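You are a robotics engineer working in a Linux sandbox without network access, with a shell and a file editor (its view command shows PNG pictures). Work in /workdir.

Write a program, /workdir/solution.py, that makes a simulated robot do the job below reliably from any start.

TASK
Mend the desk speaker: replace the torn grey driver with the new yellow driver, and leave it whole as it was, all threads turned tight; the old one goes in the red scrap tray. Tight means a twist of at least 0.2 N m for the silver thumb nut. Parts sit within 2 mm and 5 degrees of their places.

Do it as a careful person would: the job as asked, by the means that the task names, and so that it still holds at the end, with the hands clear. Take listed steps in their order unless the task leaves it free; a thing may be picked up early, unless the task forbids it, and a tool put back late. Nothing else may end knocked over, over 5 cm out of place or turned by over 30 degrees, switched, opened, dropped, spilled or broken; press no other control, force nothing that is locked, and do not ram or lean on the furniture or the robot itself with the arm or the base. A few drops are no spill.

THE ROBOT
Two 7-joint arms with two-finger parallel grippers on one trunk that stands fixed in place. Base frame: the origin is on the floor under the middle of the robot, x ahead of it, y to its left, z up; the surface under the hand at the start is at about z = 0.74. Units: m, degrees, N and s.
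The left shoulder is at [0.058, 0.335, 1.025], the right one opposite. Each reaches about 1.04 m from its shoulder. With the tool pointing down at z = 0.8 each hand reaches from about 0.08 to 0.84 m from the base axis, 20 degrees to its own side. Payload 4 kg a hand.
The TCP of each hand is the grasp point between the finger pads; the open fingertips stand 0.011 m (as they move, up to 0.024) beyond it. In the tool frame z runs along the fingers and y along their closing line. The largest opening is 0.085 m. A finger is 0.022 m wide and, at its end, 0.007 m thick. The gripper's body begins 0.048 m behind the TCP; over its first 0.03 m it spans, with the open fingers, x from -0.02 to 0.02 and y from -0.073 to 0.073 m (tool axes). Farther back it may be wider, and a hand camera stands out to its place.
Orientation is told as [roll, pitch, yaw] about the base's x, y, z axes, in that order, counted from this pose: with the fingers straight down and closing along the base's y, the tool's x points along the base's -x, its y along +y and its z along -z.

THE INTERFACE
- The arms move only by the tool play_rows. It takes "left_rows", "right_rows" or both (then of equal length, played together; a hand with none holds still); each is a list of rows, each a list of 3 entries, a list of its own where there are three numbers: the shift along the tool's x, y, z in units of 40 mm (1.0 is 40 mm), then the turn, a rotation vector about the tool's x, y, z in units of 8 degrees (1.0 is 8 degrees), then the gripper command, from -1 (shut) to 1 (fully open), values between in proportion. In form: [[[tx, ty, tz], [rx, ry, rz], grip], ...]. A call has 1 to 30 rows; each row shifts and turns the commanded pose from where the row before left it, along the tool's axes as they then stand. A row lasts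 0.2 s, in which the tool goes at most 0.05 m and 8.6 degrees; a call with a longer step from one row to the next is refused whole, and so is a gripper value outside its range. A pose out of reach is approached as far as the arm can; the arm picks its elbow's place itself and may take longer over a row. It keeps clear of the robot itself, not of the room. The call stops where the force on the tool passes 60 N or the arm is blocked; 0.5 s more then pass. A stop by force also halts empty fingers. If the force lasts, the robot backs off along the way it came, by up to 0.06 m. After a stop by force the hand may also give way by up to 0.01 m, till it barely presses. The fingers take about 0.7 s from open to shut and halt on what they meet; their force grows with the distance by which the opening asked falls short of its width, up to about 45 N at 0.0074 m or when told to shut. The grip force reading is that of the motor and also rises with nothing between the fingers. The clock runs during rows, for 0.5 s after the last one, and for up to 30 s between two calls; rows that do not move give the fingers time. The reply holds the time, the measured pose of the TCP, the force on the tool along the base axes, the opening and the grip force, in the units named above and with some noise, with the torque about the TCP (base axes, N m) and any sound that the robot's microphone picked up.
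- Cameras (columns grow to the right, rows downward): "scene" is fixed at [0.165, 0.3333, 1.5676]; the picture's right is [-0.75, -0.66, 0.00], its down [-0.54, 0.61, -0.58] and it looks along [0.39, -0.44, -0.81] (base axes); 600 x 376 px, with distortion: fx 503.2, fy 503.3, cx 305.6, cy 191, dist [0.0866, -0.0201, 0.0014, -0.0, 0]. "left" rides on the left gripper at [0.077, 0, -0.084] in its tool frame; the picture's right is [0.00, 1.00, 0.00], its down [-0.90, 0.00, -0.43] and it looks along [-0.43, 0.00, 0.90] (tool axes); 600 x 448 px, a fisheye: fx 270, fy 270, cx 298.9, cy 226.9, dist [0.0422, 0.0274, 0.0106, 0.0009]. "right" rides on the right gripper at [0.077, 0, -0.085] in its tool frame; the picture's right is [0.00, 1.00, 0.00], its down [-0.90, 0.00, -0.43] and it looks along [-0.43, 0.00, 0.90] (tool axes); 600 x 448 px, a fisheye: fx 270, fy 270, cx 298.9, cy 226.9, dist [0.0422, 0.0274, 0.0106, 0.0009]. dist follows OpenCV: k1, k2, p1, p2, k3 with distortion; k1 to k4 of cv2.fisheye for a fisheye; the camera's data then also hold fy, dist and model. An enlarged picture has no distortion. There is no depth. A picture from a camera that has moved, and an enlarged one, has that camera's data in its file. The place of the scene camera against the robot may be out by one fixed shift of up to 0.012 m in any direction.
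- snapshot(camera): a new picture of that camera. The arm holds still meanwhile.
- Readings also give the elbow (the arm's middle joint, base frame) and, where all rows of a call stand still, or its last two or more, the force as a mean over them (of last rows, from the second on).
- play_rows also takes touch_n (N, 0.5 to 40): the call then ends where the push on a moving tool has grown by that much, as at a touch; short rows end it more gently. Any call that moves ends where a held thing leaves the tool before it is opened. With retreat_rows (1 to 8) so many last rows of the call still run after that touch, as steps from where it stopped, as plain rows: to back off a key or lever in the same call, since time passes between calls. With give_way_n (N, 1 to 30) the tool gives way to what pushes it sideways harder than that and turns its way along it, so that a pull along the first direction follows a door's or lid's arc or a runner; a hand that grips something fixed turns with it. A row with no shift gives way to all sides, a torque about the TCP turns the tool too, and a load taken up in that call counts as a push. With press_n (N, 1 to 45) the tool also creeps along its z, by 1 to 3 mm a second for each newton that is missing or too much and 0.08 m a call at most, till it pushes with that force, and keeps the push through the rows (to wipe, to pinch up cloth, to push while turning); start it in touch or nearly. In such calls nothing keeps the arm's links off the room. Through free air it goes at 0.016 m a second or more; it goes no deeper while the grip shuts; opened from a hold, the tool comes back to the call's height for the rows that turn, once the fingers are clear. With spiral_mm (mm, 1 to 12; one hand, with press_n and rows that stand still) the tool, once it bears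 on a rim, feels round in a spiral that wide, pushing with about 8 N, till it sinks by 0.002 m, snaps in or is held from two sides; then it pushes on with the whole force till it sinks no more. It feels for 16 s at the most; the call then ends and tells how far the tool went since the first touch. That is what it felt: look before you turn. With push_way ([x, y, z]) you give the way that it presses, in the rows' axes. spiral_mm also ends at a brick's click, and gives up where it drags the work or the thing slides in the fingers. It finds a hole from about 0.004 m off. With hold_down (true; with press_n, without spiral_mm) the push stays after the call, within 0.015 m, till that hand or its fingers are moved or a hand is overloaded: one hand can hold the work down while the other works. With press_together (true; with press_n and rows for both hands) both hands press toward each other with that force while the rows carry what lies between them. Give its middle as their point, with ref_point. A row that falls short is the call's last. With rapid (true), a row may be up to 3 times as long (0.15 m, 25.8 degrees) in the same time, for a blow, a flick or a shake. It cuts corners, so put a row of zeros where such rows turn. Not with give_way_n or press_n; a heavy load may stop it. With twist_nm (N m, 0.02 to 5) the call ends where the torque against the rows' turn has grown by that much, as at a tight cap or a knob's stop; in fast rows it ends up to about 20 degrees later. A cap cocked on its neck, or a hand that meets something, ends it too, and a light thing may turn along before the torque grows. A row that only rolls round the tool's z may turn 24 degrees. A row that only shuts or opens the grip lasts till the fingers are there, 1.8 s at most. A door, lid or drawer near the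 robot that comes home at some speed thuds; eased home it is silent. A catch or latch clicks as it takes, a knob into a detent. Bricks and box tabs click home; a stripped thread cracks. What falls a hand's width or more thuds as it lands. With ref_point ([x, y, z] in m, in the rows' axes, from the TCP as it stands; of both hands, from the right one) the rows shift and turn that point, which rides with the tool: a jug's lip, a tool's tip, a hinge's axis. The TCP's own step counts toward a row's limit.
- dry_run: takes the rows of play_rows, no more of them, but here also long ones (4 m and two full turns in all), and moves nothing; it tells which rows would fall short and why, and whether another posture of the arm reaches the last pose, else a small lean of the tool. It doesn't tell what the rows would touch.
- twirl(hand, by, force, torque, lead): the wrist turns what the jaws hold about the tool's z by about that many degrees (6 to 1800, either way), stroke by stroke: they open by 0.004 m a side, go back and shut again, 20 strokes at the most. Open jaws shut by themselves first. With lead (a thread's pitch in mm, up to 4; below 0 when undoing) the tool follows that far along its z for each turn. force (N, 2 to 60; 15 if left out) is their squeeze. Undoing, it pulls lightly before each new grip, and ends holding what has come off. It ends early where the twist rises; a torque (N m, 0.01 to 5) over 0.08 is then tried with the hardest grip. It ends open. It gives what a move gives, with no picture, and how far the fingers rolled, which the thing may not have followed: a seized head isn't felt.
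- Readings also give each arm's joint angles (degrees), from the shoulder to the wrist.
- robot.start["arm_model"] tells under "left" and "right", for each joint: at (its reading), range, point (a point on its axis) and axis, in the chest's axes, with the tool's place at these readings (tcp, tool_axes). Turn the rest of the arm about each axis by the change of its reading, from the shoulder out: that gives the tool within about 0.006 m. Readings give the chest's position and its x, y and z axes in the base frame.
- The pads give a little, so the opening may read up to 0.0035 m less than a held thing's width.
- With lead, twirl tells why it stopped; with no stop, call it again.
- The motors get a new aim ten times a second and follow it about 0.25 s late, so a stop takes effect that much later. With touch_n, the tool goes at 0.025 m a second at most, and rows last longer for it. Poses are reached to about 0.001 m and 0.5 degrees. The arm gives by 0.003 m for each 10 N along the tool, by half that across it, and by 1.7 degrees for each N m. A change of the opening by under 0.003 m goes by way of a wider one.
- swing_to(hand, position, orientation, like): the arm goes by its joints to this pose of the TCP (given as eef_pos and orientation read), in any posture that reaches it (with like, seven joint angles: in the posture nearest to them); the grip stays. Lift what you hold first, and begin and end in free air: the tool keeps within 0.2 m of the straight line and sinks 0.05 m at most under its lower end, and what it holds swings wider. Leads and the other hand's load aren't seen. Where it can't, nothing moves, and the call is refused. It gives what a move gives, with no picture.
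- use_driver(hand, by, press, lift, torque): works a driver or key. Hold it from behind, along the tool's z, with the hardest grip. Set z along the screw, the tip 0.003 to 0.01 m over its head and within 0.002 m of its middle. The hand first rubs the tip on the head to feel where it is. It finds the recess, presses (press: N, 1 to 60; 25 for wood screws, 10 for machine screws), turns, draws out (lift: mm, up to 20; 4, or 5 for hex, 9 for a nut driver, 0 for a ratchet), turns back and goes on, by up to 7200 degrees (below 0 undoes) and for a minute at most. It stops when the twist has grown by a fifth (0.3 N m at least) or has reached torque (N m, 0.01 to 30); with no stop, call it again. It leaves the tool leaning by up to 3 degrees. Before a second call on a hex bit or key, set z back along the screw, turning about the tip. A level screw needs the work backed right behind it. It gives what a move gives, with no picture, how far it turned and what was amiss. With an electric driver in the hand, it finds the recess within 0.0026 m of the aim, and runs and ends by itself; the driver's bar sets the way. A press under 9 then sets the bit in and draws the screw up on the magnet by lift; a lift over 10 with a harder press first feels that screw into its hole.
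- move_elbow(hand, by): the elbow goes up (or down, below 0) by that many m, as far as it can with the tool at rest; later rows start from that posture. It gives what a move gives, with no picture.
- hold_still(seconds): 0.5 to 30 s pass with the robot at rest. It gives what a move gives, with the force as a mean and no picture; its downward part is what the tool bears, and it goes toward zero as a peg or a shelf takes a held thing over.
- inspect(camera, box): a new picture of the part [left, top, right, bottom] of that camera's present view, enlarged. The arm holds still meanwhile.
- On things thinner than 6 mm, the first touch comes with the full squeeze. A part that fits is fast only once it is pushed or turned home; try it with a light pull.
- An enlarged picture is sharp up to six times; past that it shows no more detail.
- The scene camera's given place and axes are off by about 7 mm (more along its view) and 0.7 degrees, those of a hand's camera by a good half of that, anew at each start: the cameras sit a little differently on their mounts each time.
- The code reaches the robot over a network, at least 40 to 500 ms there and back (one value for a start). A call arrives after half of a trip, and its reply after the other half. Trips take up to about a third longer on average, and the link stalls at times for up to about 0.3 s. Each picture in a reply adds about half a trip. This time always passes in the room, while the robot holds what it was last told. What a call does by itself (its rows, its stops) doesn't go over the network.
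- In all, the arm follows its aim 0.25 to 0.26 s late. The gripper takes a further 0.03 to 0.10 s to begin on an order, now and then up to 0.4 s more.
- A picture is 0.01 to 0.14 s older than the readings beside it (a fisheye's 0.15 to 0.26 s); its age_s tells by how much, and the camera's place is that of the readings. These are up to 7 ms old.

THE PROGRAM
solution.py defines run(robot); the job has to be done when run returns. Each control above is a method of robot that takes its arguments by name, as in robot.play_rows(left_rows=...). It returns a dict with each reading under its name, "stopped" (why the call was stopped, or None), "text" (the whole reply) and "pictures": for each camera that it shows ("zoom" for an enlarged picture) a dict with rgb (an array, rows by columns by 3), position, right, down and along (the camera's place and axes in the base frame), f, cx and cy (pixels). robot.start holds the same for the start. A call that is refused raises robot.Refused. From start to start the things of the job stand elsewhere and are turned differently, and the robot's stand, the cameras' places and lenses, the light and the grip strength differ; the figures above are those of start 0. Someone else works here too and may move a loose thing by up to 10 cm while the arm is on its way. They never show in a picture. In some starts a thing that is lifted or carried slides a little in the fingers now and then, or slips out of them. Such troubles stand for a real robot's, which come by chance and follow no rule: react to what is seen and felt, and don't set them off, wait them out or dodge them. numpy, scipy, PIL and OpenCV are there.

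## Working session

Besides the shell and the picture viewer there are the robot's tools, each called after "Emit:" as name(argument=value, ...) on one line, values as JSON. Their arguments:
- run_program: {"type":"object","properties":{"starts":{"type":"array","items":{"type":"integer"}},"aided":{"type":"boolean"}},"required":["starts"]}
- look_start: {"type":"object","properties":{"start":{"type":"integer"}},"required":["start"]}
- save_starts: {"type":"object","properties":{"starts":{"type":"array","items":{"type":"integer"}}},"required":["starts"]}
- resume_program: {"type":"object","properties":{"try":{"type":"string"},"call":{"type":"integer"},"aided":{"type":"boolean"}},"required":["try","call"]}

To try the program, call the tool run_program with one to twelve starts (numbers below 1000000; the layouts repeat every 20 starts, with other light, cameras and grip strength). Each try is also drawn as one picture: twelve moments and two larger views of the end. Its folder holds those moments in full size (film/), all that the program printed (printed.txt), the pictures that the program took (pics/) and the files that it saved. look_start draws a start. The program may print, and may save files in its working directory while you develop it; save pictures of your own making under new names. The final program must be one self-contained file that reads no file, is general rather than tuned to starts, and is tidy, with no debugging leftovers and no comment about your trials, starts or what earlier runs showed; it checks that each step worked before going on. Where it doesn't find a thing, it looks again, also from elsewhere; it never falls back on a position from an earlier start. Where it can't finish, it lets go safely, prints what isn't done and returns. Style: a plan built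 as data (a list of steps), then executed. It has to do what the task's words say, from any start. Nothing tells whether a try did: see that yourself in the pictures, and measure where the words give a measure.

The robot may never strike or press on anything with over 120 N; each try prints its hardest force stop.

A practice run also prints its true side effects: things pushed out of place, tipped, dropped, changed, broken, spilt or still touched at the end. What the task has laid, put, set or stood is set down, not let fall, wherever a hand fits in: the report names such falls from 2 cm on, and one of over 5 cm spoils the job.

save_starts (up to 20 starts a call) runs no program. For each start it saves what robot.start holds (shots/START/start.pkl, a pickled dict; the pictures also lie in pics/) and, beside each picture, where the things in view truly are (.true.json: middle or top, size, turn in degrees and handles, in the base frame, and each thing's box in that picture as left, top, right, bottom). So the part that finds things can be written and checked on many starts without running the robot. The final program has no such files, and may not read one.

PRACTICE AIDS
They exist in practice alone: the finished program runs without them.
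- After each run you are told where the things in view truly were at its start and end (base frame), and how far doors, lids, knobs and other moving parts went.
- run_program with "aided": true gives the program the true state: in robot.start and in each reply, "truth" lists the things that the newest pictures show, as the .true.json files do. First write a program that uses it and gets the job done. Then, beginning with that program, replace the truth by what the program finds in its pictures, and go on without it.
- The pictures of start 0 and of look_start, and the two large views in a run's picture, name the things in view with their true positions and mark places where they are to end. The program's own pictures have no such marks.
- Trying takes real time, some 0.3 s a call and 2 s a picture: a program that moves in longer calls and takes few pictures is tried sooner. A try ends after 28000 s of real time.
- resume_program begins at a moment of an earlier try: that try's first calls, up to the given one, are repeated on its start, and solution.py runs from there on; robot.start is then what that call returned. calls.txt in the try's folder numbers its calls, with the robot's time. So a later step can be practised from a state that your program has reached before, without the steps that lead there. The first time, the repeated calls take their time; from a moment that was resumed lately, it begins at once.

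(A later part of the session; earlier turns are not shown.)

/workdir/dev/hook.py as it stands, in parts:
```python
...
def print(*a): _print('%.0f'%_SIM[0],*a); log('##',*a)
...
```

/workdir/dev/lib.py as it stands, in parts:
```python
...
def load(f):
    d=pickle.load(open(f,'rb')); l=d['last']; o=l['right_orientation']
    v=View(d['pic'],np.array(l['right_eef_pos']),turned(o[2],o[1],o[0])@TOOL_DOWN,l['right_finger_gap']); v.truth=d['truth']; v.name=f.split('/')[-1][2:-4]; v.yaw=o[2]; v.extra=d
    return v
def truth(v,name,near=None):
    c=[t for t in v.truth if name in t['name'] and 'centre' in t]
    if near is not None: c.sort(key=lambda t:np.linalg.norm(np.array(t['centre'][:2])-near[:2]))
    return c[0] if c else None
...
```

Emit:
run_program(starts=[0,2,4,5,6,7,14,15], aided=true)

```text
start 0: the program ran to its end; ended at 463 s after 207 calls; force stops 0; side effects: none; picture: runs/025_start0/film.png
truly, at the start (base frame, m): wooden speaker cabinet middle [0.513, -0.054, 0.796], turned -93.0 degrees; new yellow driver middle [0.542, -0.27, 0.758], turned -107.0 degrees; black clamp plate middle [0.514, -0.03, 0.82], turned -93.0 degrees; silver grille middle [0.514, -0.03, 0.826], turned -93.0 degrees; red rubber washer middle [0.516, 0.017, 0.835], turned -93.0 degrees; red rubber washer middle [0.511, -0.077, 0.835], turned -93.0 degrees; silver thumb nut middle [0.516, 0.017, 0.847], turned -93.0 degrees; silver thumb nut middle [0.511, -0.077, 0.847], turned -93.0 degrees; torn grey driver middle [0.514, -0.03, 0.8], turned -93.0 degrees; scrap top [0.61, 0.205, 0.744], turned -90.0 degrees; red scrap tray middle [0.61, 0.205, 0.755], turned -90.0 degrees; desk speaker leaflet middle [0.716, -0.103, 0.873], turned -89.0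 degrees; red silicone pad middle [0.425, 0.405, 0.744], turned 0.0 degrees; press plate middle [0.595, 0.415, 0.757], turned -90.0 degrees; yellow buffer middle [0.442, 0.55, 0.746], turned -90.0 degrees; black thumb nut middle [0.382, 0.539, 0.747], turned -90.0 degrees
truly, at the end (base frame, m): wooden speaker cabinet middle [0.513, -0.055, 0.796], turned -93.0 degrees; new yellow driver middle [0.515, -0.031, 0.8], turned -107.0 degrees; black clamp plate middle [0.39, 0.071, 0.742], turned -71.0 degrees; silver grille middle [0.419, -0.229, 0.745], turned -50.0 degrees; red rubber washer middle [0.51, 0.14, 0.744], turned 24.0 degrees; red rubber washer middle [0.46, 0.141, 0.744], turned -94.0 degrees; silver thumb nut middle [0.379, -0.119, 0.747], turned 166.0 degrees; silver thumb nut middle [0.37, -0.059, 0.747], turned 155.0 degrees; torn grey driver middle [0.613, 0.2, 0.762], turned -98.0 degrees; scrap top [0.61, 0.205, 0.744], turned -90.0 degrees; desk speaker leaflet middle [0.716, -0.103, 0.873], turned -89.0 degrees; red silicone pad middle [0.425, 0.405, 0.744], turned 0.0 degrees; black thumb nut middle [0.382, 0.539, 0.747], turned -90.0 degrees; yellow buffer middle [0.442, 0.55, 0.746], turned -90.0 degrees; black thumb nut middle [0.382, 0.601, 0.747], turned -90.0 degrees; yellow buffer middle [0.442, 0.605, 0.746], turned -90.0 degrees
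365 install new driver: the new driver doesn't look seated
396 install new driver: the new driver doesn't look seated
426 install new driver: the new driver doesn't look seated
456 install new driver: the new driver doesn't look seated
463 Not done: install new driver; install clamp plate; install grille; install inner washer; install outer washer; start nut inner nut; run down inner nut; start nut outer nut; level outer nut and inner nut; tighten outer nut; tighten inner nut; check inner nut; check outer nut; withdraw

start 2: the program ran to its end; ended at 568 s after 229 calls; force stops 0; side effects: none; picture: runs/025_start2/film.png
truly, at the start (base frame, m): wooden speaker cabinet middle [0.449, -0.02, 0.796], turned -101.0 degrees; new yellow driver middle [0.476, -0.258, 0.758], turned -97.0 degrees; black clamp plate middle [0.453, 0.003, 0.82], turned -101.0 degrees; silver grille middle [0.453, 0.003, 0.826], turned -101.0 degrees; red rubber washer middle [0.462, 0.05, 0.835], turned -101.0 degrees; red rubber washer middle [0.445, -0.043, 0.835], turned -101.0 degrees; silver thumb nut middle [0.462, 0.05, 0.847], turned -101.0 degrees; silver thumb nut middle [0.445, -0.043, 0.847], turned -101.0 degrees; torn grey driver middle [0.453, 0.003, 0.8], turned -101.0 degrees; scrap top [0.56, 0.205, 0.744], turned -90.0 degrees; red scrap tray middle [0.56, 0.205, 0.755], turned -90.0 degrees; desk speaker leaflet middle [0.727, -0.121, 0.873], turned -94.0 degrees; press plate middle [0.545, 0.415, 0.757], turned -90.0 degrees; red silicone pad middle [0.375, 0.405, 0.744], turned 0.0 degrees
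truly, at the end (base frame, m): wooden speaker cabinet middle [0.449, -0.021, 0.796], turned -100.0 degrees; new yellow driver middle [0.454, 0.002, 0.8], turned -97.0 degrees; black clamp plate middle [0.36, 0.16, 0.742], turned -90.0 degrees; silver grille middle [0.56, -0.14, 0.745], turned -61.0 degrees; red rubber washer middle [0.451, 0.161, 0.744], turned 42.0 degrees; red rubber washer middle [0.46, -0.16, 0.744], turned -81.0 degrees; silver thumb nut middle [0.55, 0.019, 0.747], turned -8.0 degrees; silver thumb nut middle [0.32, 0.062, 0.747], turned -14.0 degrees; torn grey driver middle [0.557, 0.202, 0.762], turned -99.0 degrees; scrap top [0.56, 0.205, 0.744], turned -90.0 degrees; red silicone pad middle [0.375, 0.405, 0.744], turned 0.0 degrees; desk speaker leaflet middle [0.727, -0.121, 0.873], turned -94.0 degrees; black thumb nut middle [0.332, 0.539, 0.747], turned -90.0 degrees; yellow buffer middle [0.392, 0.55, 0.746], turned -90.0 degrees; black thumb nut middle [0.332, 0.601, 0.747], turned -90.0 degrees; red scrap tray middle [0.56, 0.205, 0.755], turned -90.0 degrees
286 unscrew outer nut: stopped in row 16 (right hand): the held thing left the tool; the commanded pose is now the measured one
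453 install new driver: the new driver doesn't look seated
488 install new driver: the new driver doesn't look seated
523 install new driver: the new driver doesn't look seated
559 install new driver: the new driver doesn't look seated
567 Not done: install new driver; install clamp plate; install grille; install inner washer; install outer washer; start nut inner nut; run down inner nut; start nut outer nut; level outer nut and inner nut; tighten outer nut; tighten inner nut; check inner nut; check outer nut; withdraw

start 4: the program ran to its end; ended at 454 s after 220 calls; force stops 0; side effects: none; picture: runs/025_start4/film.png
truly, at the start (base frame, m): wooden speaker cabinet middle [0.438, -0.02, 0.796], turned -68.0 degrees; new yellow driver middle [0.549, -0.202, 0.758], turned -79.0 degrees; black clamp plate middle [0.429, 0.002, 0.82], turned -68.0 degrees; silver grille middle [0.429, 0.002, 0.826], turned -68.0 degrees; red rubber washer middle [0.411, 0.045, 0.835], turned -68.0 degrees; red rubber washer middle [0.446, -0.042, 0.835], turned -68.0 degrees; silver thumb nut middle [0.411, 0.045, 0.847], turned -68.0 degrees; silver thumb nut middle [0.446, -0.042, 0.847], turned -68.0 degrees; torn grey driver middle [0.429, 0.002, 0.8], turned -68.0 degrees; scrap top [0.56, 0.205, 0.744], turned -90.0 degrees; red scrap tray middle [0.56, 0.205, 0.755], turned -90.0 degrees; press plate middle [0.545, 0.415, 0.757], turned -90.0 degrees; red silicone pad middle [0.375, 0.405, 0.744], turned 0.0 degrees; desk speaker leaflet middle [0.742, 0.012, 0.873], turned -92.0 degrees
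truly, at the end (base frame, m): wooden speaker cabinet middle [0.438, -0.02, 0.796], turned -67.0 degrees; new yellow driver middle [0.429, 0.002, 0.8], turned -92.0 degrees; black clamp plate middle [0.55, 0.07, 0.742], turned -20.0 degrees; silver grille middle [0.4, 0.16, 0.745], turned -30.0 degrees; red rubber washer middle [0.31, 0.11, 0.744], turned 5.0 degrees; red rubber washer middle [0.57, -0.1, 0.744], turned -41.0 degrees; silver thumb nut middle [0.318, -0.101, 0.747], turned -24.0 degrees; silver thumb nut middle [0.55, -0.029, 0.747], turned 13.0 degrees; torn grey driver middle [0.56, 0.2, 0.762], turned -70.0 degrees; scrap top [0.56, 0.205, 0.744], turned -90.0 degrees; red silicone pad middle [0.375, 0.405, 0.744], turned 0.0 degrees; desk speaker leaflet middle [0.742, 0.012, 0.873], turned -92.0 degrees; black thumb nut middle [0.332, 0.539, 0.747], turned -90.0 degrees; yellow buffer middle [0.392, 0.55, 0.746], turned -90.0 degrees; red scrap tray middle [0.56, 0.205, 0.755], turned -90.0 degrees; black thumb nut middle [0.332, 0.601, 0.747], turned -90.0 degrees
368 install new driver: the new driver doesn't look seated
394 install new driver: the new driver doesn't look seated
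421 install new driver: the new driver doesn't look seated
448 install new driver: the new driver doesn't look seated
454 Not done: install new driver; install clamp plate; install grille; install inner washer; install outer washer; start nut inner nut; run down inner nut; start nut outer nut; level outer nut and inner nut; tighten outer nut; tighten inner nut; check inner nut; check outer nut; withdraw

start 5: the program ran to its end; ended at 467 s after 217 calls; force stops 0; side effects: none; picture: runs/025_start5/film.png
truly, at the start (base frame, m): wooden speaker cabinet middle [0.386, -0.219, 0.796], turned -65.0 degrees; new yellow driver middle [0.512, -0.338, 0.758], turned -90.0 degrees; black clamp plate middle [0.375, -0.197, 0.82], turned -65.0 degrees; silver grille middle [0.375, -0.197, 0.826], turned -65.0 degrees; red rubber washer middle [0.355, -0.155, 0.835], turned -65.0 degrees; red rubber washer middle [0.396, -0.24, 0.835], turned -65.0 degrees; silver thumb nut middle [0.355, -0.155, 0.847], turned -65.0 degrees; silver thumb nut middle [0.396, -0.24, 0.847], turned -65.0 degrees; torn grey driver middle [0.375, -0.197, 0.8], turned -65.0 degrees; scrap top [0.428, 0.063, 0.744], turned 55.0 degrees; desk speaker leaflet middle [0.668, -0.147, 0.873], turned -88.0 degrees; red scrap tray middle [0.428, 0.063, 0.755], turned 55.0 degrees
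truly, at the end (base frame, m): wooden speaker cabinet middle [0.385, -0.219, 0.796], turned -61.0 degrees; new yellow driver middle [0.374, -0.198, 0.8], turned -89.0 degrees; black clamp plate middle [0.49, -0.109, 0.742], turned -100.0 degrees; silver grille middle [0.31, -0.019, 0.745], turned -50.0 degrees; red rubber washer middle [0.249, -0.079, 0.744], turned -80.0 degrees; red rubber washer middle [0.34, -0.361, 0.744], turned -155.0 degrees; silver thumb nut middle [0.408, -0.061, 0.747], turned 35.0 degrees; silver thumb nut middle [0.4, -0.38, 0.747], turned -45.0 degrees; torn grey driver middle [0.428, 0.063, 0.762], turned -59.0 degrees; scrap top [0.428, 0.063, 0.744], turned 55.0 degrees; desk speaker leaflet middle [0.668, -0.147, 0.873], turned -88.0 degrees; red silicone pad middle [0.325, 0.355, 0.744], turned 0.0 degrees; black thumb nut middle [0.282, 0.489, 0.747], turned -90.0 degrees; yellow buffer middle [0.342, 0.5, 0.746], turned -90.0 degrees; black thumb nut middle [0.282, 0.551, 0.747], turned -90.0 degrees; yellow buffer middle [0.342, 0.555, 0.746], turned -90.0 degrees
376 install new driver: the new driver doesn't look seated
404 install new driver: the new driver doesn't look seated
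433 install new driver: the new driver doesn't look seated
461 install new driver: the new driver doesn't look seated
467 Not done: install new driver; install clamp plate; install grille; install inner washer; install outer washer; start nut inner nut; run down inner nut; start nut outer nut; level outer nut and inner nut; tighten outer nut; tighten inner nut; check inner nut; check outer nut; withdraw

start 6: the program ran to its end; ended at 460 s after 217 calls; force stops 0; side effects: none; picture: runs/025_start6/film.png
truly, at the start (base frame, m): wooden speaker cabinet middle [0.45, -0.242, 0.796], turned -116.0 degrees; new yellow driver middle [0.474, -0.383, 0.758], turned -101.0 degrees; black clamp plate middle [0.461, -0.22, 0.82], turned -116.0 degrees; silver grille middle [0.461, -0.22, 0.826], turned -116.0 degrees; red rubber washer middle [0.481, -0.178, 0.835], turned -116.0 degrees; red rubber washer middle [0.44, -0.263, 0.835], turned -116.0 degrees; silver thumb nut middle [0.481, -0.178, 0.847], turned -116.0 degrees; silver thumb nut middle [0.44, -0.263, 0.847], turned -116.0 degrees; torn grey driver middle [0.461, -0.22, 0.8], turned -116.0 degrees; scrap top [0.462, -0.03, 0.744], turned -17.0 degrees; red scrap tray middle [0.462, -0.03, 0.755], turned -17.0 degrees; red silicone pad middle [0.325, 0.255, 0.744], turned 0.0 degrees; desk speaker leaflet middle [0.688, -0.155, 0.873], turned -93.0 degrees; press plate middle [0.495, 0.265, 0.757], turned -90.0 degrees
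truly, at the end (base frame, m): wooden speaker cabinet middle [0.45, -0.244, 0.796], turned -114.0 degrees; new yellow driver middle [0.46, -0.221, 0.8], turned -133.0 degrees; black clamp plate middle [0.33, -0.169, 0.742], turned -70.0 degrees; silver grille middle [0.351, -0.4, 0.745], turned -70.0 degrees; red rubber washer middle [0.34, 0.009, 0.744], turned -98.0 degrees; red rubber washer middle [0.461, -0.47, 0.744], turned -91.0 degrees; silver thumb nut middle [0.28, -0.08, 0.747], turned 15.0 degrees; silver thumb nut middle [0.342, -0.058, 0.747], turned -14.0 degrees; torn grey driver middle [0.463, -0.032, 0.762], turned -114.0 degrees; scrap top [0.462, -0.03, 0.744], turned -17.0 degrees; desk speaker leaflet middle [0.688, -0.155, 0.873], turned -93.0 degrees; yellow buffer middle [0.342, 0.4, 0.746], turned -90.0 degrees; yellow buffer middle [0.342, 0.455, 0.746], turned -90.0 degrees; black thumb nut middle [0.282, 0.389, 0.747], turned -90.0 degrees; black thumb nut middle [0.282, 0.451, 0.747], turned -90.0 degrees; red scrap tray middle [0.462, -0.03, 0.755], turned -17.0 degrees
366 install new driver: the new driver doesn't look seated
395 install new driver: the new driver doesn't look seated
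424 install new driver: the new driver doesn't look seated
453 install new driver: the new driver doesn't look seated
460 Not done: install new driver; install clamp plate; install grille; install inner washer; install outer washer; start nut inner nut; run down inner nut; start nut outer nut; level outer nut and inner nut; tighten outer nut; tighten inner nut; check inner nut; check outer nut; withdraw

start 7: the program ran to its end; ended at 501 s after 216 calls; force stops 0; side effects: none; picture: runs/025_start7/film.png
truly, at the start (base frame, m): wooden speaker cabinet middle [0.409, -0.09, 0.796], turned -100.0 degrees; new yellow driver middle [0.48, -0.182, 0.758], turned -77.0 degrees; black clamp plate middle [0.413, -0.066, 0.82], turned -100.0 degrees; silver grille middle [0.413, -0.066, 0.826], turned -100.0 degrees; red rubber washer middle [0.422, -0.02, 0.835], turned -100.0 degrees; red rubber washer middle [0.405, -0.113, 0.835], turned -100.0 degrees; silver thumb nut middle [0.422, -0.02, 0.847], turned -100.0 degrees; silver thumb nut middle [0.405, -0.113, 0.847], turned -100.0 degrees; torn grey driver middle [0.413, -0.066, 0.8], turned -100.0 degrees; scrap top [0.431, 0.127, 0.744], turned 103.0 degrees; red scrap tray middle [0.431, 0.127, 0.755], turned 103.0 degrees; desk speaker leaflet middle [0.686, -0.084, 0.873], turned -101.0 degrees
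truly, at the end (base frame, m): wooden speaker cabinet middle [0.408, -0.086, 0.796], turned -100.0 degrees; new yellow driver middle [0.411, -0.063, 0.8], turned -142.0 degrees; black clamp plate middle [0.54, 0.03, 0.742], turned -110.0 degrees; silver grille middle [0.359, -0.259, 0.745], turned -140.0 degrees; red rubber washer middle [0.499, -0.07, 0.744], turned -13.0 degrees; red rubber washer middle [0.461, -0.27, 0.744], turned -86.0 degrees; silver thumb nut middle [0.32, 0.109, 0.747], turned 45.0 degrees; silver thumb nut middle [0.308, 0.041, 0.747], turned -35.0 degrees; torn grey driver middle [0.431, 0.128, 0.762], turned -99.0 degrees; scrap top [0.431, 0.127, 0.744], turned 103.0 degrees; desk speaker leaflet middle [0.686, -0.084, 0.873], turned -101.0 degrees; red silicone pad middle [0.375, 0.455, 0.744], turned 0.0 degrees; red scrap tray middle [0.431, 0.127, 0.755], turned 103.0 degrees; black thumb nut middle [0.332, 0.589, 0.747], turned -90.0 degrees; yellow buffer middle [0.392, 0.6, 0.746], turned -90.0 degrees; press plate middle [0.545, 0.465, 0.757], turned -90.0 degrees
396 install new driver: the new driver doesn't look seated
429 install new driver: the new driver doesn't look seated
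461 install new driver: the new driver doesn't look seated
493 install new driver: the new driver doesn't look seated
501 Not done: install new driver; install clamp plate; install grille; install inner washer; install outer washer; start nut inner nut; run down inner nut; start nut outer nut; level outer nut and inner nut; tighten outer nut; tighten inner nut; check inner nut; check outer nut; withdraw

start 14: the program ran to its end; ended at 436 s after 190 calls; force stops 0; side effects: none; picture: runs/025_start14/film.png
truly, at the start (base frame, m): wooden speaker cabinet middle [0.403, -0.348, 0.796], turned -68.0 degrees; new yellow driver middle [0.453, -0.466, 0.758], turned -91.0 degrees; black clamp plate middle [0.394, -0.325, 0.82], turned -68.0 degrees; silver grille middle [0.394, -0.325, 0.826], turned -68.0 degrees; red rubber washer middle [0.377, -0.282, 0.835], turned -68.0 degrees; red rubber washer middle [0.412, -0.369, 0.835], turned -68.0 degrees; silver thumb nut middle [0.377, -0.282, 0.847], turned -68.0 degrees; silver thumb nut middle [0.412, -0.369, 0.847], turned -68.0 degrees; torn grey driver middle [0.394, -0.325, 0.8], turned -68.0 degrees; scrap top [0.419, -0.073, 0.744], turned 180.0 degrees; red scrap tray middle [0.419, -0.073, 0.755], turned 180.0 degrees; red silicone pad middle [0.325, 0.205, 0.744], turned 0.0 degrees; press plate middle [0.495, 0.215, 0.757], turned -90.0 degrees; desk speaker leaflet middle [0.646, -0.244, 0.873], turned -78.0 degrees
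truly, at the end (base frame, m): wooden speaker cabinet middle [0.397, -0.347, 0.796], turned -62.0 degrees; new yellow driver middle [0.558, -0.454, 0.758], turned -83.0 degrees; black clamp plate middle [0.309, -0.48, 0.742], turned -100.0 degrees; silver grille middle [0.291, -0.07, 0.745], turned -80.0 degrees; red rubber washer middle [0.47, -0.209, 0.744], turned -94.0 degrees; red rubber washer middle [0.4, -0.539, 0.744], turned -93.0 degrees; silver thumb nut middle [0.419, -0.181, 0.747], turned -24.0 degrees; silver thumb nut middle [0.326, -0.178, 0.747], turned -96.0 degrees; torn grey driver middle [0.42, -0.073, 0.762], turned -60.0 degrees; scrap top [0.419, -0.073, 0.744], turned 180.0 degrees; desk speaker leaflet middle [0.646, -0.244, 0.873], turned -78.0 degrees; yellow buffer middle [0.342, 0.405, 0.746], turned -90.0 degrees; black thumb nut middle [0.282, 0.401, 0.747], turned -90.0 degrees; yellow buffer middle [0.342, 0.35, 0.746], turned -90.0 degrees; black thumb nut middle [0.282, 0.339, 0.747], turned -90.0 degrees; flat black battery middle [0.375, 0.605, 0.754], turned -90.0 degrees
386 install new driver: stopped in row 9 (right hand): the held thing left the tool; the commanded pose is now the measured one
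409 install new driver: the new driver can't be found
420 install new driver: stopped in row 3 (right hand): the held thing left the tool; the commanded pose is now the measured one
430 install new driver: stopped in row 3 (right hand): the held thing left the tool; the commanded pose is now the measured one
436 Not done: install new driver; install clamp plate; install grille; install inner washer; install outer washer; start nut inner nut; run down inner nut; start nut outer nut; level outer nut and inner nut; tighten outer nut; tighten inner nut; check inner nut; check outer nut; withdraw

start 15: the program ran to its end; ended at 504 s after 218 calls; force stops 0; side effects: none; picture: runs/025_start15/film.png
truly, at the start (base frame, m): wooden speaker cabinet middle [0.47, -0.215, 0.796], turned -107.0 degrees; new yellow driver middle [0.494, -0.365, 0.758], turned -103.0 degrees; black clamp plate middle [0.477, -0.192, 0.82], turned -107.0 degrees; silver grille middle [0.477, -0.192, 0.826], turned -107.0 degrees; red rubber washer middle [0.491, -0.147, 0.835], turned -107.0 degrees; red rubber washer middle [0.463, -0.237, 0.835], turned -107.0 degrees; silver thumb nut middle [0.491, -0.147, 0.847], turned -107.0 degrees; silver thumb nut middle [0.463, -0.237, 0.847], turned -107.0 degrees; torn grey driver middle [0.477, -0.192, 0.8], turned -107.0 degrees; scrap top [0.455, 0.035, 0.744], turned 58.0 degrees; red scrap tray middle [0.455, 0.035, 0.755], turned 58.0 degrees; desk speaker leaflet middle [0.681, -0.14, 0.873], turned -92.0 degrees; red silicone pad middle [0.325, 0.305, 0.744], turned 0.0 degrees; press plate middle [0.495, 0.315, 0.757], turned -90.0 degrees
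truly, at the end (base frame, m): wooden speaker cabinet middle [0.469, -0.214, 0.796], turned -105.0 degrees; new yellow driver middle [0.475, -0.191, 0.8], turned -103.0 degrees; black clamp plate middle [0.33, -0.17, 0.742], turned -70.0 degrees; silver grille middle [0.29, -0.011, 0.745], turned -100.0 degrees; red rubber washer middle [0.369, -0.33, 0.744], turned -117.0 degrees; red rubber washer middle [0.56, -0.431, 0.744], turned -53.0 degrees; silver thumb nut middle [0.519, -0.039, 0.747], turned -66.0 degrees; silver thumb nut middle [0.37, -0.058, 0.747], turned -16.0 degrees; torn grey driver middle [0.458, 0.037, 0.762], turned -103.0 degrees; scrap top [0.455, 0.035, 0.744], turned 58.0 degrees; desk speaker leaflet middle [0.681, -0.14, 0.873], turned -92.0 degrees; black thumb nut middle [0.282, 0.439, 0.747], turned -90.0 degrees; yellow buffer middle [0.342, 0.45, 0.746], turned -90.0 degrees; black thumb nut middle [0.282, 0.501, 0.747], turned -90.0 degrees; yellow buffer middle [0.342, 0.505, 0.746], turned -90.0 degrees; red silicone pad middle [0.325, 0.305, 0.744], turned 0.0 degrees
400 install new driver: the new driver doesn't look seated
432 install new driver: the new driver doesn't look seated
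464 install new driver: the new driver doesn't look seated
497 install new driver: the new driver doesn't look seated
504 Not done: install new driver; install clamp plate; install grille; install inner washer; install outer washer; start nut inner nut; run down inner nut; start nut outer nut; level outer nut and inner nut; tighten outer nut; tighten inner nut; check inner nut; check outer nut; withdraw
```

```bash
cd /workdir && grep -m3 -B2 "## install new driver" runs/025_start0/log.txt | cut -c1-170 | head -4; echo; awk '/== install new driver/,0' runs/025_start14/log.txt | sed -E 's/ j7.* el -?[0-9.]+//' | cut -c1-200 | head -60; echo; grep -A22 -B3 -m1 "held thing left" runs/025_start2/log.txt | sed -E 's/ j7.* el -?[0-9.]+//' | cut -c1-200; cat dev/lib.py dev/pk.py
```

```text
      fit 149_above_seat cabinet [  0.5137  -0.0549   0.74     0.       0.     267.0839] moved [0.  0.2 0. ] share 1.00 err [0.7 0.1] z 0.74 yaw -93.0 tilt 0
      fit 149_above_seat new driver [  0.5149  -0.0309   0.782    0.       0.     267.0839] moved [0. 0. 0.] share 0.00 err [-0.1  0.1] z 0.782 yaw -107.0 tilt 0
## install new driver: the new driver doesn't look seated
--

== install new driver sim 375 real 683
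156 travel      379.4 [ 0.4556 -0.4645  0.8231] y-243 e [ 0.5 -2.  -0.6] [0.1 0.  0.4] F [0.4, -0.1, 0.5] T -0.03 g 0.0696 0.0  
      view 157_above_lying lens [ 0.2 -0.5 -0.3]
      search new driver [([0.458, -0.471], 1.0)]
      fit 157_above_lying new driver [ 0.457  -0.4696  0.74    0.      0.      0.    ] moved [-0.9  1.3  0. ] share 1.00 err [0.  0.4] z 0.74 yaw -99.0 tilt 0
158 lower_over  380.7 [ 0.4572 -0.469   0.8007] y-243 e [ 0.2  0.6 -1. ] [ 0.1  0.  -0.1] F [-0.8, -0.1, 0.9] T -0.04 g 0.0696 0.1  
159 lower_over  381.9 [ 0.458  -0.4695  0.7912] y-243 e [1.  0.1 0.7] [ 0.1  0.  -0.1] F [0.1, 0.2, 0.3] T 0.0 g 0.0696 0.1  
160 lift        383.7 [ 0.4579 -0.4695  0.7916] y-243 e [0.6 0.1 0.9] [ 0.1  0.  -0.1] F [0.9, -0.5, 0.1] T 0.01 g 0.0556 47.9  
161 travel      386.1 [ 0.3999 -0.3493  0.921 ] y-242 e [ 14.4 -23.2   8.5] [-0.2 -0.2 -0.2] F [-0.3, -0.1, -0.5] T 0.0 g 0.0 38.3 STOP  the held thing left the tool; the commanded pose is now the 
## install new driver: stopped in row 9 (right hand): the held thing left the tool; the commanded pose is now the measured one
162 recover     387.2 [ 0.4    -0.3497  0.9209] y-242 e [ 0.1 -0.4 -0.1] [-0.  0.  0.] F [0.0, 0.0, -0.9] T -0.01 g 0.013 0.1  
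163 travel      389.8 [ 0.4685 -0.35    1.0402] y-187 e [-1.5 -2.8  0.2] [-0.  -0.2 -0.2] F [-0.7, -0.2, -0.2] T -0.03 g 0.013 0.0  
      view 164_find lens [ 0.2 -0.8 -0.1]
      search cabinet [([0.398, -0.347], 0.82)]
      fit 164_find cabinet [  0.3975  -0.3467   0.74     0.       0.     298.4136] moved [-0.5  0.5  0. ] share 0.98 err [0.5 0.3] z 0.74 yaw -62.0 tilt 0
165 travel      393.8 [ 0.4002 -0.3485  0.8263] y-242 e [0.3 0.8 2.6] [ 0.  0. -0.] F [-0.6, -0.5, 3.4] T 0.0 g 0.0692 0.6  
      view 166_above_lying lens [ 0.3 -0.6 -0.2]
      search new driver []
167 travel      397.3 [ 0.4702 -0.3476  1.0402] y-187 e [0.2 1.7 0.2] [-0.1  0.3 -0. ] F [0.3, 0.4, 0.1] T 0.0 g 0.0692 0.1  
      view 168_find lens [-0.1 -0.7 -0.3]
      search new driver []
169 travel      401.6 [ 0.4989 -0.419   1.0397] y-341 e [-1.1  1.  -0.3] [ 0.3  0.1 -0.1] F [0.6, -0.6, 0.4] T 0.02 g 0.0692 0.0  
      view 170_find lens [ 0.4 -0.6 -0.2]
      search new driver []
171 travel      405.6 [ 0.4708 -0.1992  1.0397] y-242 e [ 0.8  0.1 -0.3] [-0.2  0.1 -0.1] F [0.4, -0.1, 0.1] T -0.01 g 0.0692 0.1  
      view 172_find lens [ 0.  -0.6 -0.4]
      search new driver []
173 travel      409.4 [ 0.3792 -0.354   1.0396] y-333 e [-0.8 -4.7 -0.4] [-0.1 -0.   0.1] F [-0.3, -0.6, -1.1] T 0.0 g 0.0692 0.1  
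      view 174_find lens [ 0.5 -0.8 -0.5]
      search new driver []
## install new driver: the new driver can't be found
175 recover     410.9 [ 0.3793 -0.3539  1.0396] y-332 e [0.1 0.1 0. ] [ 0.  0. -0.] F [-0.2, 0.0, -0.1] T -0.02 g 0.0821 0.1  
176 travel      415.2 [ 0.4732 -0.3425  1.0378] y-187 e [ 3.2  4.2 -2.2] [-0.  -0.1 -0.1] F [0.3, 0.1, 0.2] T 0.01 g 0.0821 0.1  
      view 177_find lens [ 0.1 -0.9 -0.3]
      search cabinet [([0.398, -0.347], 1.0)]
      fit 177_find cabinet [  0.3975  -0.3469   0.74     0.       0.     298.3776] moved [-0.5 -0.2  0. ] share 0.95 err [0.5 0.1] z 0.74 yaw -62.0 tilt 0
178 travel      419.2 [ 0.4004 -0.3446  0.8262] y-242 e [0.5 4.7 2.5] [-0.   0.1 -0.1] F [-1.6, 0.6, 9.7] T 0.03 g 0.0697 2.8  
      view 179_above_lying lens [ 0.2 -0.7 -0.1]
      search new driver []
180 travel      420.5 [ 0.4012 -0.3466  0.8425] y-243 e [ -68.8    2.7 -197.5] [  0.1  -0.3 -55.6] F [-1.3, 0.0, 2.8] T -0.02 g 0.0694 0.8 STOP  the held thing left the tool; the commanded pose is now
## install new driver: stopped in row 3 (right hand): the held thing left the tool; the commanded pose is now the measured one
181 recover     421.6 [ 0.4002 -0.347   0.8409] y-243 e [-1.  -0.4 -1.6] [-0.   0.3 -0. ] F [0.1, -0.1, 1.0] T 0.0 g 0.0832 0.1  
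182 travel      424.6 [ 0.4684 -0.3461  1.0384] y-187 e [-1.6  0.8 -1.6] [ 0.1  0.1 -0.2] F [0.1, -0.3, 0.1] T 0.0 g 0.0832 0.1  
      view 183_find lens [ 0.3 -0.7  0.1]
      search cabinet [([0.398, -0.347], 1.0)]
      fit 183_find cabinet [  0.3974  -0.347    0.74     0.       0.     298.398 ] moved [-0.6 -0.1  0. ] share 0.97 err [0.4 0. ] z 0.74 yaw -62.0 tilt 0
184 travel      428.5 [ 0.3982 -0.3495  0.8259] y-242 e [-1.7 -0.2  2.2] [-0.1  0.2  0.1] F [-2.4, -0.5, 16.8] T 0.02 g 0.0705 6.1  
      view 185_above_lying lens [ 0.4 -0.6 -0.1]
      search new driver []
186 travel      429.9 [ 0.3965 -0.3496  0.839 ] y-242 e [ -73.5   -0.3 -201. ] [  0.1   0.1 -55.2] F [-0.7, 0.5, 0.3] T -0.01 g 0.0693 0.0 STOP  the held thing left the tool; the commanded pose is now
## install new driver: stopped in row 3 (right hand): the held thing left the tool; the commanded pose is now the measured one
187 recover     430.9 [ 0.3964 -0.3496  0.8381] y-242 e [-0.1  0.  -0.9] [-0.   0.1  0. ] F [0.2, -0.2, -0.2] T -0.04 g 0.0832 0.0  
188 travel      434.0 [ 0.4706 -0.3465  1.0395] y-187 e [ 0.6  0.5 -0.5] [ 0.1 -0.1 -0.2] F [0.2, -0.2, -0.2] T 0.02 g 0.0832 0.0  
      view 189_find lens [-0.2 -0.8 -0. ]
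      search cabinet [([0.398, -0.347], 1.0)]
      fit 189_find cabinet [  0.3976  -0.3468   0.74     0.       0.     298.3693] moved [-0.4  0.2  0. ] share 0.97 err [0.6 0.2] z 0.74 yaw -62.0 tilt 0
190 travel      435.9 [ 0.4706 -0.3465  1.0395] y-187 e [ 0.4  0.3 -0.5] [ 0.1 -0.1 -0.2] F [0.1, -0.2, -0.9] T 0.01 g 0.0832 0.0  
## Not done: install new driver; install clamp plate; install grille; install inner washer; install outer washer; start nut inner nut; run down inner nut; start nut outer nut; level outer nut and inne

 87 comes_off   277.7 [0.4617 0.0485 0.8775] y-86 e [ 0.4 -0.5  0.8] [ 0.   0.  -0.1] F [-0.1, 0.3, -0.7] T 0.01 g 0.0256 18.4  
 88 lift        279.0 [0.4617 0.0485 0.8774] y-86 e [ 0.4 -0.5  0.7] [-0.1 -0.  -0.1] F [0.7, -0.2, -0.1] T -0.01 g 0.0256 47.8  
 89 lift        280.7 [0.4615 0.0487 0.8824] y-86 e [ 0.2 -0.3  1.8] [ 0.   0.  -0.1] F [-0.2, -0.2, 0.6] T 0.02 g 0.0256 47.2  
 90 travel      285.8 [0.5604 0.0915 0.7783] y-150 e [0.4 1.5 0.7] [ 0.   0.1 -0.1] F [-0.1, -0.2, -1.4] T 0.0 g 0.0001 38.1 STOP  the held thing left the tool; the commanded pose is now the 
## unscrew outer nut: stopped in row 16 (right hand): the held thing left the tool; the commanded pose is now the measured one
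 91 recover     287.1 [0.5604 0.0915 0.7784] y-150 e [0.  0.  0.1] [ 0.  0. -0.] F [-0.5, 0.1, 0.0] T 0.0 g 0.0125 0.1  
 92 travel      290.4 [ 0.472  -0.0205  1.0403] y-148 e [2.  0.2 0.3] [ 0.   0.1 -0.1] F [0.2, -0.3, -0.3] T 0.04 g 0.0125 0.1  
      view 093_find lens [-0.3  0.9 -0.4]
      search cabinet [([0.449, -0.021], 0.96), ([0.395, -0.141], 0.36)]
      fit 093_find cabinet [  0.4483  -0.0209   0.74     0.       0.     259.7655] moved [-0.7 -0.2  0. ] share 0.97 err [0.3 0.1] z 0.74 yaw -100.0 tilt 0
 94 travel      294.9 [0.5601 0.0927 0.8051] y-165 e [-0.3  1.2 -0.5] [-0.1 -0.   0.2] F [-0.3, 0.7, -0.1] T 0.0 g 0.0388 0.0  
      view 095_above_lying lens [-0.7  1.1 -0.2]
      search thumb nut [([0.559, 0.092], 0.92)]
      fit 095_above_lying thumb nut [0.5593 0.0928 0.74   0.     0.     0.    ] moved [-0.1  0.3  0. ] share 0.86 err [ 0.3 -0.2] z 0.74 yaw 17.0 tilt 0
 96 lower_over  296.8 [0.5587 0.0935 0.7839] y-165 e [-0.6  0.7  0.3] [-0.2  0.   0.2] F [0.3, 0.4, -0.3] T -0.02 g 0.0388 0.1  
 97 lower_over  298.5 [0.559  0.0922 0.765 ] y-165 e [-0.3 -0.6 -0.6] [-0.1 -0.   0.2] F [0.2, 0.1, 0.2] T -0.05 g 0.0388 0.0  
 98 lift        300.0 [0.5593 0.0919 0.7655] y-165 e [ 0.1 -0.7  0.1] [0.3 0.3 0.1] F [-0.6, 0.1, 0.9] T -0.02 g 0.026 49.2  
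      view 099_remove lens [-0.4  0.5 -0.2]
100 travel      305.2 [0.5493 0.02   0.7774] y-190 e [-0.7 -0.  -0.2] [ 0.2 -0.   0.1] F [0.4, -0.7, -0.2] T -0.03 g 0.026 49.5  
101 set_down    307.3 [0.5499 0.0189 0.7653] y-190 e [ 0.1 -1.1  5.7] [ 0.2 -0.   0.1] F [-0.2, 0.5, 0.0] T 0.02 g 0.026 50.3 STOP  the force on the tool changed by as much as was asked; the  
102 let_go      309.0 [0.5491 0.0199 0.7861] y-190 e [-0.8  1.   0.8] [ 0.2 -0.  -0. ] F [0.0, 0.0, -0.4] T -0.01 g 0.0394 0.1  
== remove inner washer sim 309 real 546
103 travel      313.0 [ 0.4448 -0.0414  0.8971] y-280 e [0.6 2.1 1.1] [-0.1 -0.2 -0.2] F [0.0, -0.9, -0.3] T -0.01 g 0.0336 0.1  
      view 104_above_seat lens [-1.   0.3 -0.6]
      fit 104_above_seat cabinet [  0.4488  -0.0208   0.74     0.       0.     259.7187] moved [0.5 0.1 0. ] share 1.00 err [0.8 0.2] z 0.74 yaw -100.0 tilt 0
105 lower_over  315.0 [ 0.4434 -0.043   0.8696] y-280 e [-1.3  0.4 -0.2] [-0.1 -0.1 -0.1] F [0.4, 0.0, 0.1] T -0.04 g 0.0336 0.1  
import sys,os,json,glob,pickle,time
for f in sorted(glob.glob('/workdir/src/[a-d]_*.py')): exec(compile(open(f).read(),f,'exec'))
np.set_printoptions(precision=4, suppress=True, linewidth=170)
def load(f):
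    d=pickle.load(open(f,'rb')); l=d['last']; o=l['right_orientation']
    v=View(d['pic'],np.array(l['right_eef_pos']),turned(o[2],o[1],o[0])@TOOL_DOWN,l['right_finger_gap']); v.truth=d['truth']; v.name=f.split('/')[-1][2:-4]; v.yaw=o[2]; v.extra=d
    return v
def truth(v,name,near=None):
    c=[t for t in v.truth if name in t['name'] and 'centre' in t]
    if near is not None: c.sort(key=lambda t:np.linalg.norm(np.array(t['centre'][:2])-near[:2]))
    return c[0] if c else None
def draw(v,outline,pose,mount,K=2,im=None):
    if im is None:
        im=cv2.resize(v.data['rgb'],None,fx=K,fy=K,interpolation=cv2.INTER_CUBIC); cv2.putText(im,v.name,(4,24),0,0.9,(0,255,0),2)
    e=find_edges(v,outline,pose,mount,0.001)
    if e:
        uv=v.project(placed(e[0],pose),mount)
        for a,b,n,s in zip(uv,e[1],e[2],e[3]):
            ok=s and abs((a-b)@n)<1.2
            cv2.circle(im,tuple(np.round(((a+.5)*K-.5)*8).astype(int)),12,(0,255,0) if ok else (255,0,255),-1,cv2.LINE_AA,3)
    return im
def sheet(ims,cols=3,W=600,out='/tmp/m.png'):
    ims=[cv2.resize(i,(W,int(W*i.shape[0]/i.shape[1])),interpolation=cv2.INTER_AREA) for i in ims]
    H=max(i.shape[0] for i in ims); ims=[np.pad(i,((0,H-i.shape[0]),(0,0),(0,0))) for i in ims]
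    while len(ims)%cols: ims.append(ims[0]*0)
    cv2.imwrite(out,np.vstack([np.hstack(ims[i:i+cols]) for i in range(0,len(ims),cols)])[...,::-1])
def things(s):
    T={}
    for c in('right','left','scene'):
        for t in json.load(open(f'/workdir/shots/{s}/pics/000_{c}.true.json'))['things']: T.setdefault(t['name'],t)
    return T
def startview(s,side='right'):
    d=pickle.load(open(f'/workdir/shots/{s}/start.pkl','rb')); o=d[side+'_orientation']
    v=View(d['pictures'][side],np.array(d[side+'_eef_pos']),turned(o[2],o[1],o[0])@TOOL_DOWN,d[side+'_finger_gap']); v.name=str(s); v.truth=list(things(s).values()); return v
STARTS=list(range(20))+list(range(100,120))
import sys,pickle,numpy as np,cv2
def sheet(files,cols=4,W=450,out='/tmp/m.png'):
    ims=[]
    for f in files:
        im=pickle.load(open(f,'rb'))['pic']['rgb']; c=np.zeros((600,600,3),np.uint8); c[:im.shape[0],:im.shape[1]]=im
        c=cv2.resize(c,(W,W),interpolation=cv2.INTER_AREA); cv2.putText(c,f.split('/')[-1][2:-4],(4,14),0,0.5,(0,255,0),1); ims.append(c)
    while len(ims)%cols: ims.append(ims[0]*0)
    cv2.imwrite(out,np.vstack([np.hstack(ims[i:i+cols]) for i in range(0,len(ims),cols)])[...,::-1])
if __name__=='__main__': sheet(sys.argv[1:])
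```

```bash
cd /workdir/dev && python3 pk.py ../runs/025_start14/z_16[048]*.pkl ../runs/025_start14/z_17[024]*.pkl ../runs/025_start14/z_166*.pkl ../runs/025_start2/z_095*.pkl ../runs/022_start3/z_04[89]*.pkl; python3 - <<'E'
from lib import *
for f in sorted(glob.glob('../runs/025_start14/z_1[67]*.pkl'))+glob.glob('../runs/025_start2/z_095*.pkl'):
    v=load(f); print(v.name,truth(v,'yellow driver') if '14' in f.split('/')[2] else truth(v,'silver thumb',np.array([.56,.09])))
E
```

```text
164_find {'name': 'new yellow driver', 'centre': [0.558, -0.454, 0.758], 'size': [0.056, 0.056, 0.036], 'yaw': -83.0, 'tilt': 180, 'foot_top_z': [0.74, 0.776]}
166_above_lying {'name': 'new yellow driver', 'centre': [0.558, -0.454, 0.758], 'size': [0.056, 0.056, 0.036], 'yaw': -83.0, 'tilt': 180, 'foot_top_z': [0.74, 0.776]}
168_find {'name': 'new yellow driver', 'centre': [0.558, -0.454, 0.758], 'size': [0.056, 0.056, 0.036], 'yaw': -83.0, 'tilt': 180, 'foot_top_z': [0.74, 0.776]}
170_find {'name': 'new yellow driver', 'centre': [0.558, -0.454, 0.758], 'size': [0.056, 0.056, 0.036], 'yaw': -83.0, 'tilt': 180, 'foot_top_z': [0.74, 0.776]}
172_find {'name': 'new yellow driver', 'centre': [0.558, -0.454, 0.758], 'size': [0.056, 0.056, 0.036], 'yaw': -83.0, 'tilt': 180, 'foot_top_z': [0.74, 0.776]}
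174_find {'name': 'new yellow driver', 'centre': [0.558, -0.454, 0.758], 'size': [0.056, 0.056, 0.036], 'yaw': -83.0, 'tilt': 180, 'foot_top_z': [0.74, 0.776]}
177_find {'name': 'new yellow driver', 'centre': [0.558, -0.454, 0.758], 'size': [0.056, 0.056, 0.036], 'yaw': -83.0, 'tilt': 180, 'foot_top_z': [0.74, 0.776]}
179_above_lying {'name': 'new yellow driver', 'centre': [0.558, -0.454, 0.758], 'size': [0.056, 0.056, 0.036], 'yaw': -83.0, 'tilt': 180, 'foot_top_z': [0.74, 0.776]}
095_above_lying {'name': 'silver thumb nut', 'centre': [0.559, 0.093, 0.747], 'size': [0.026, 0.026, 0.014], 'yaw': 17.0, 'tilt': 0, 'foot_top_z': [0.74, 0.754]}
```

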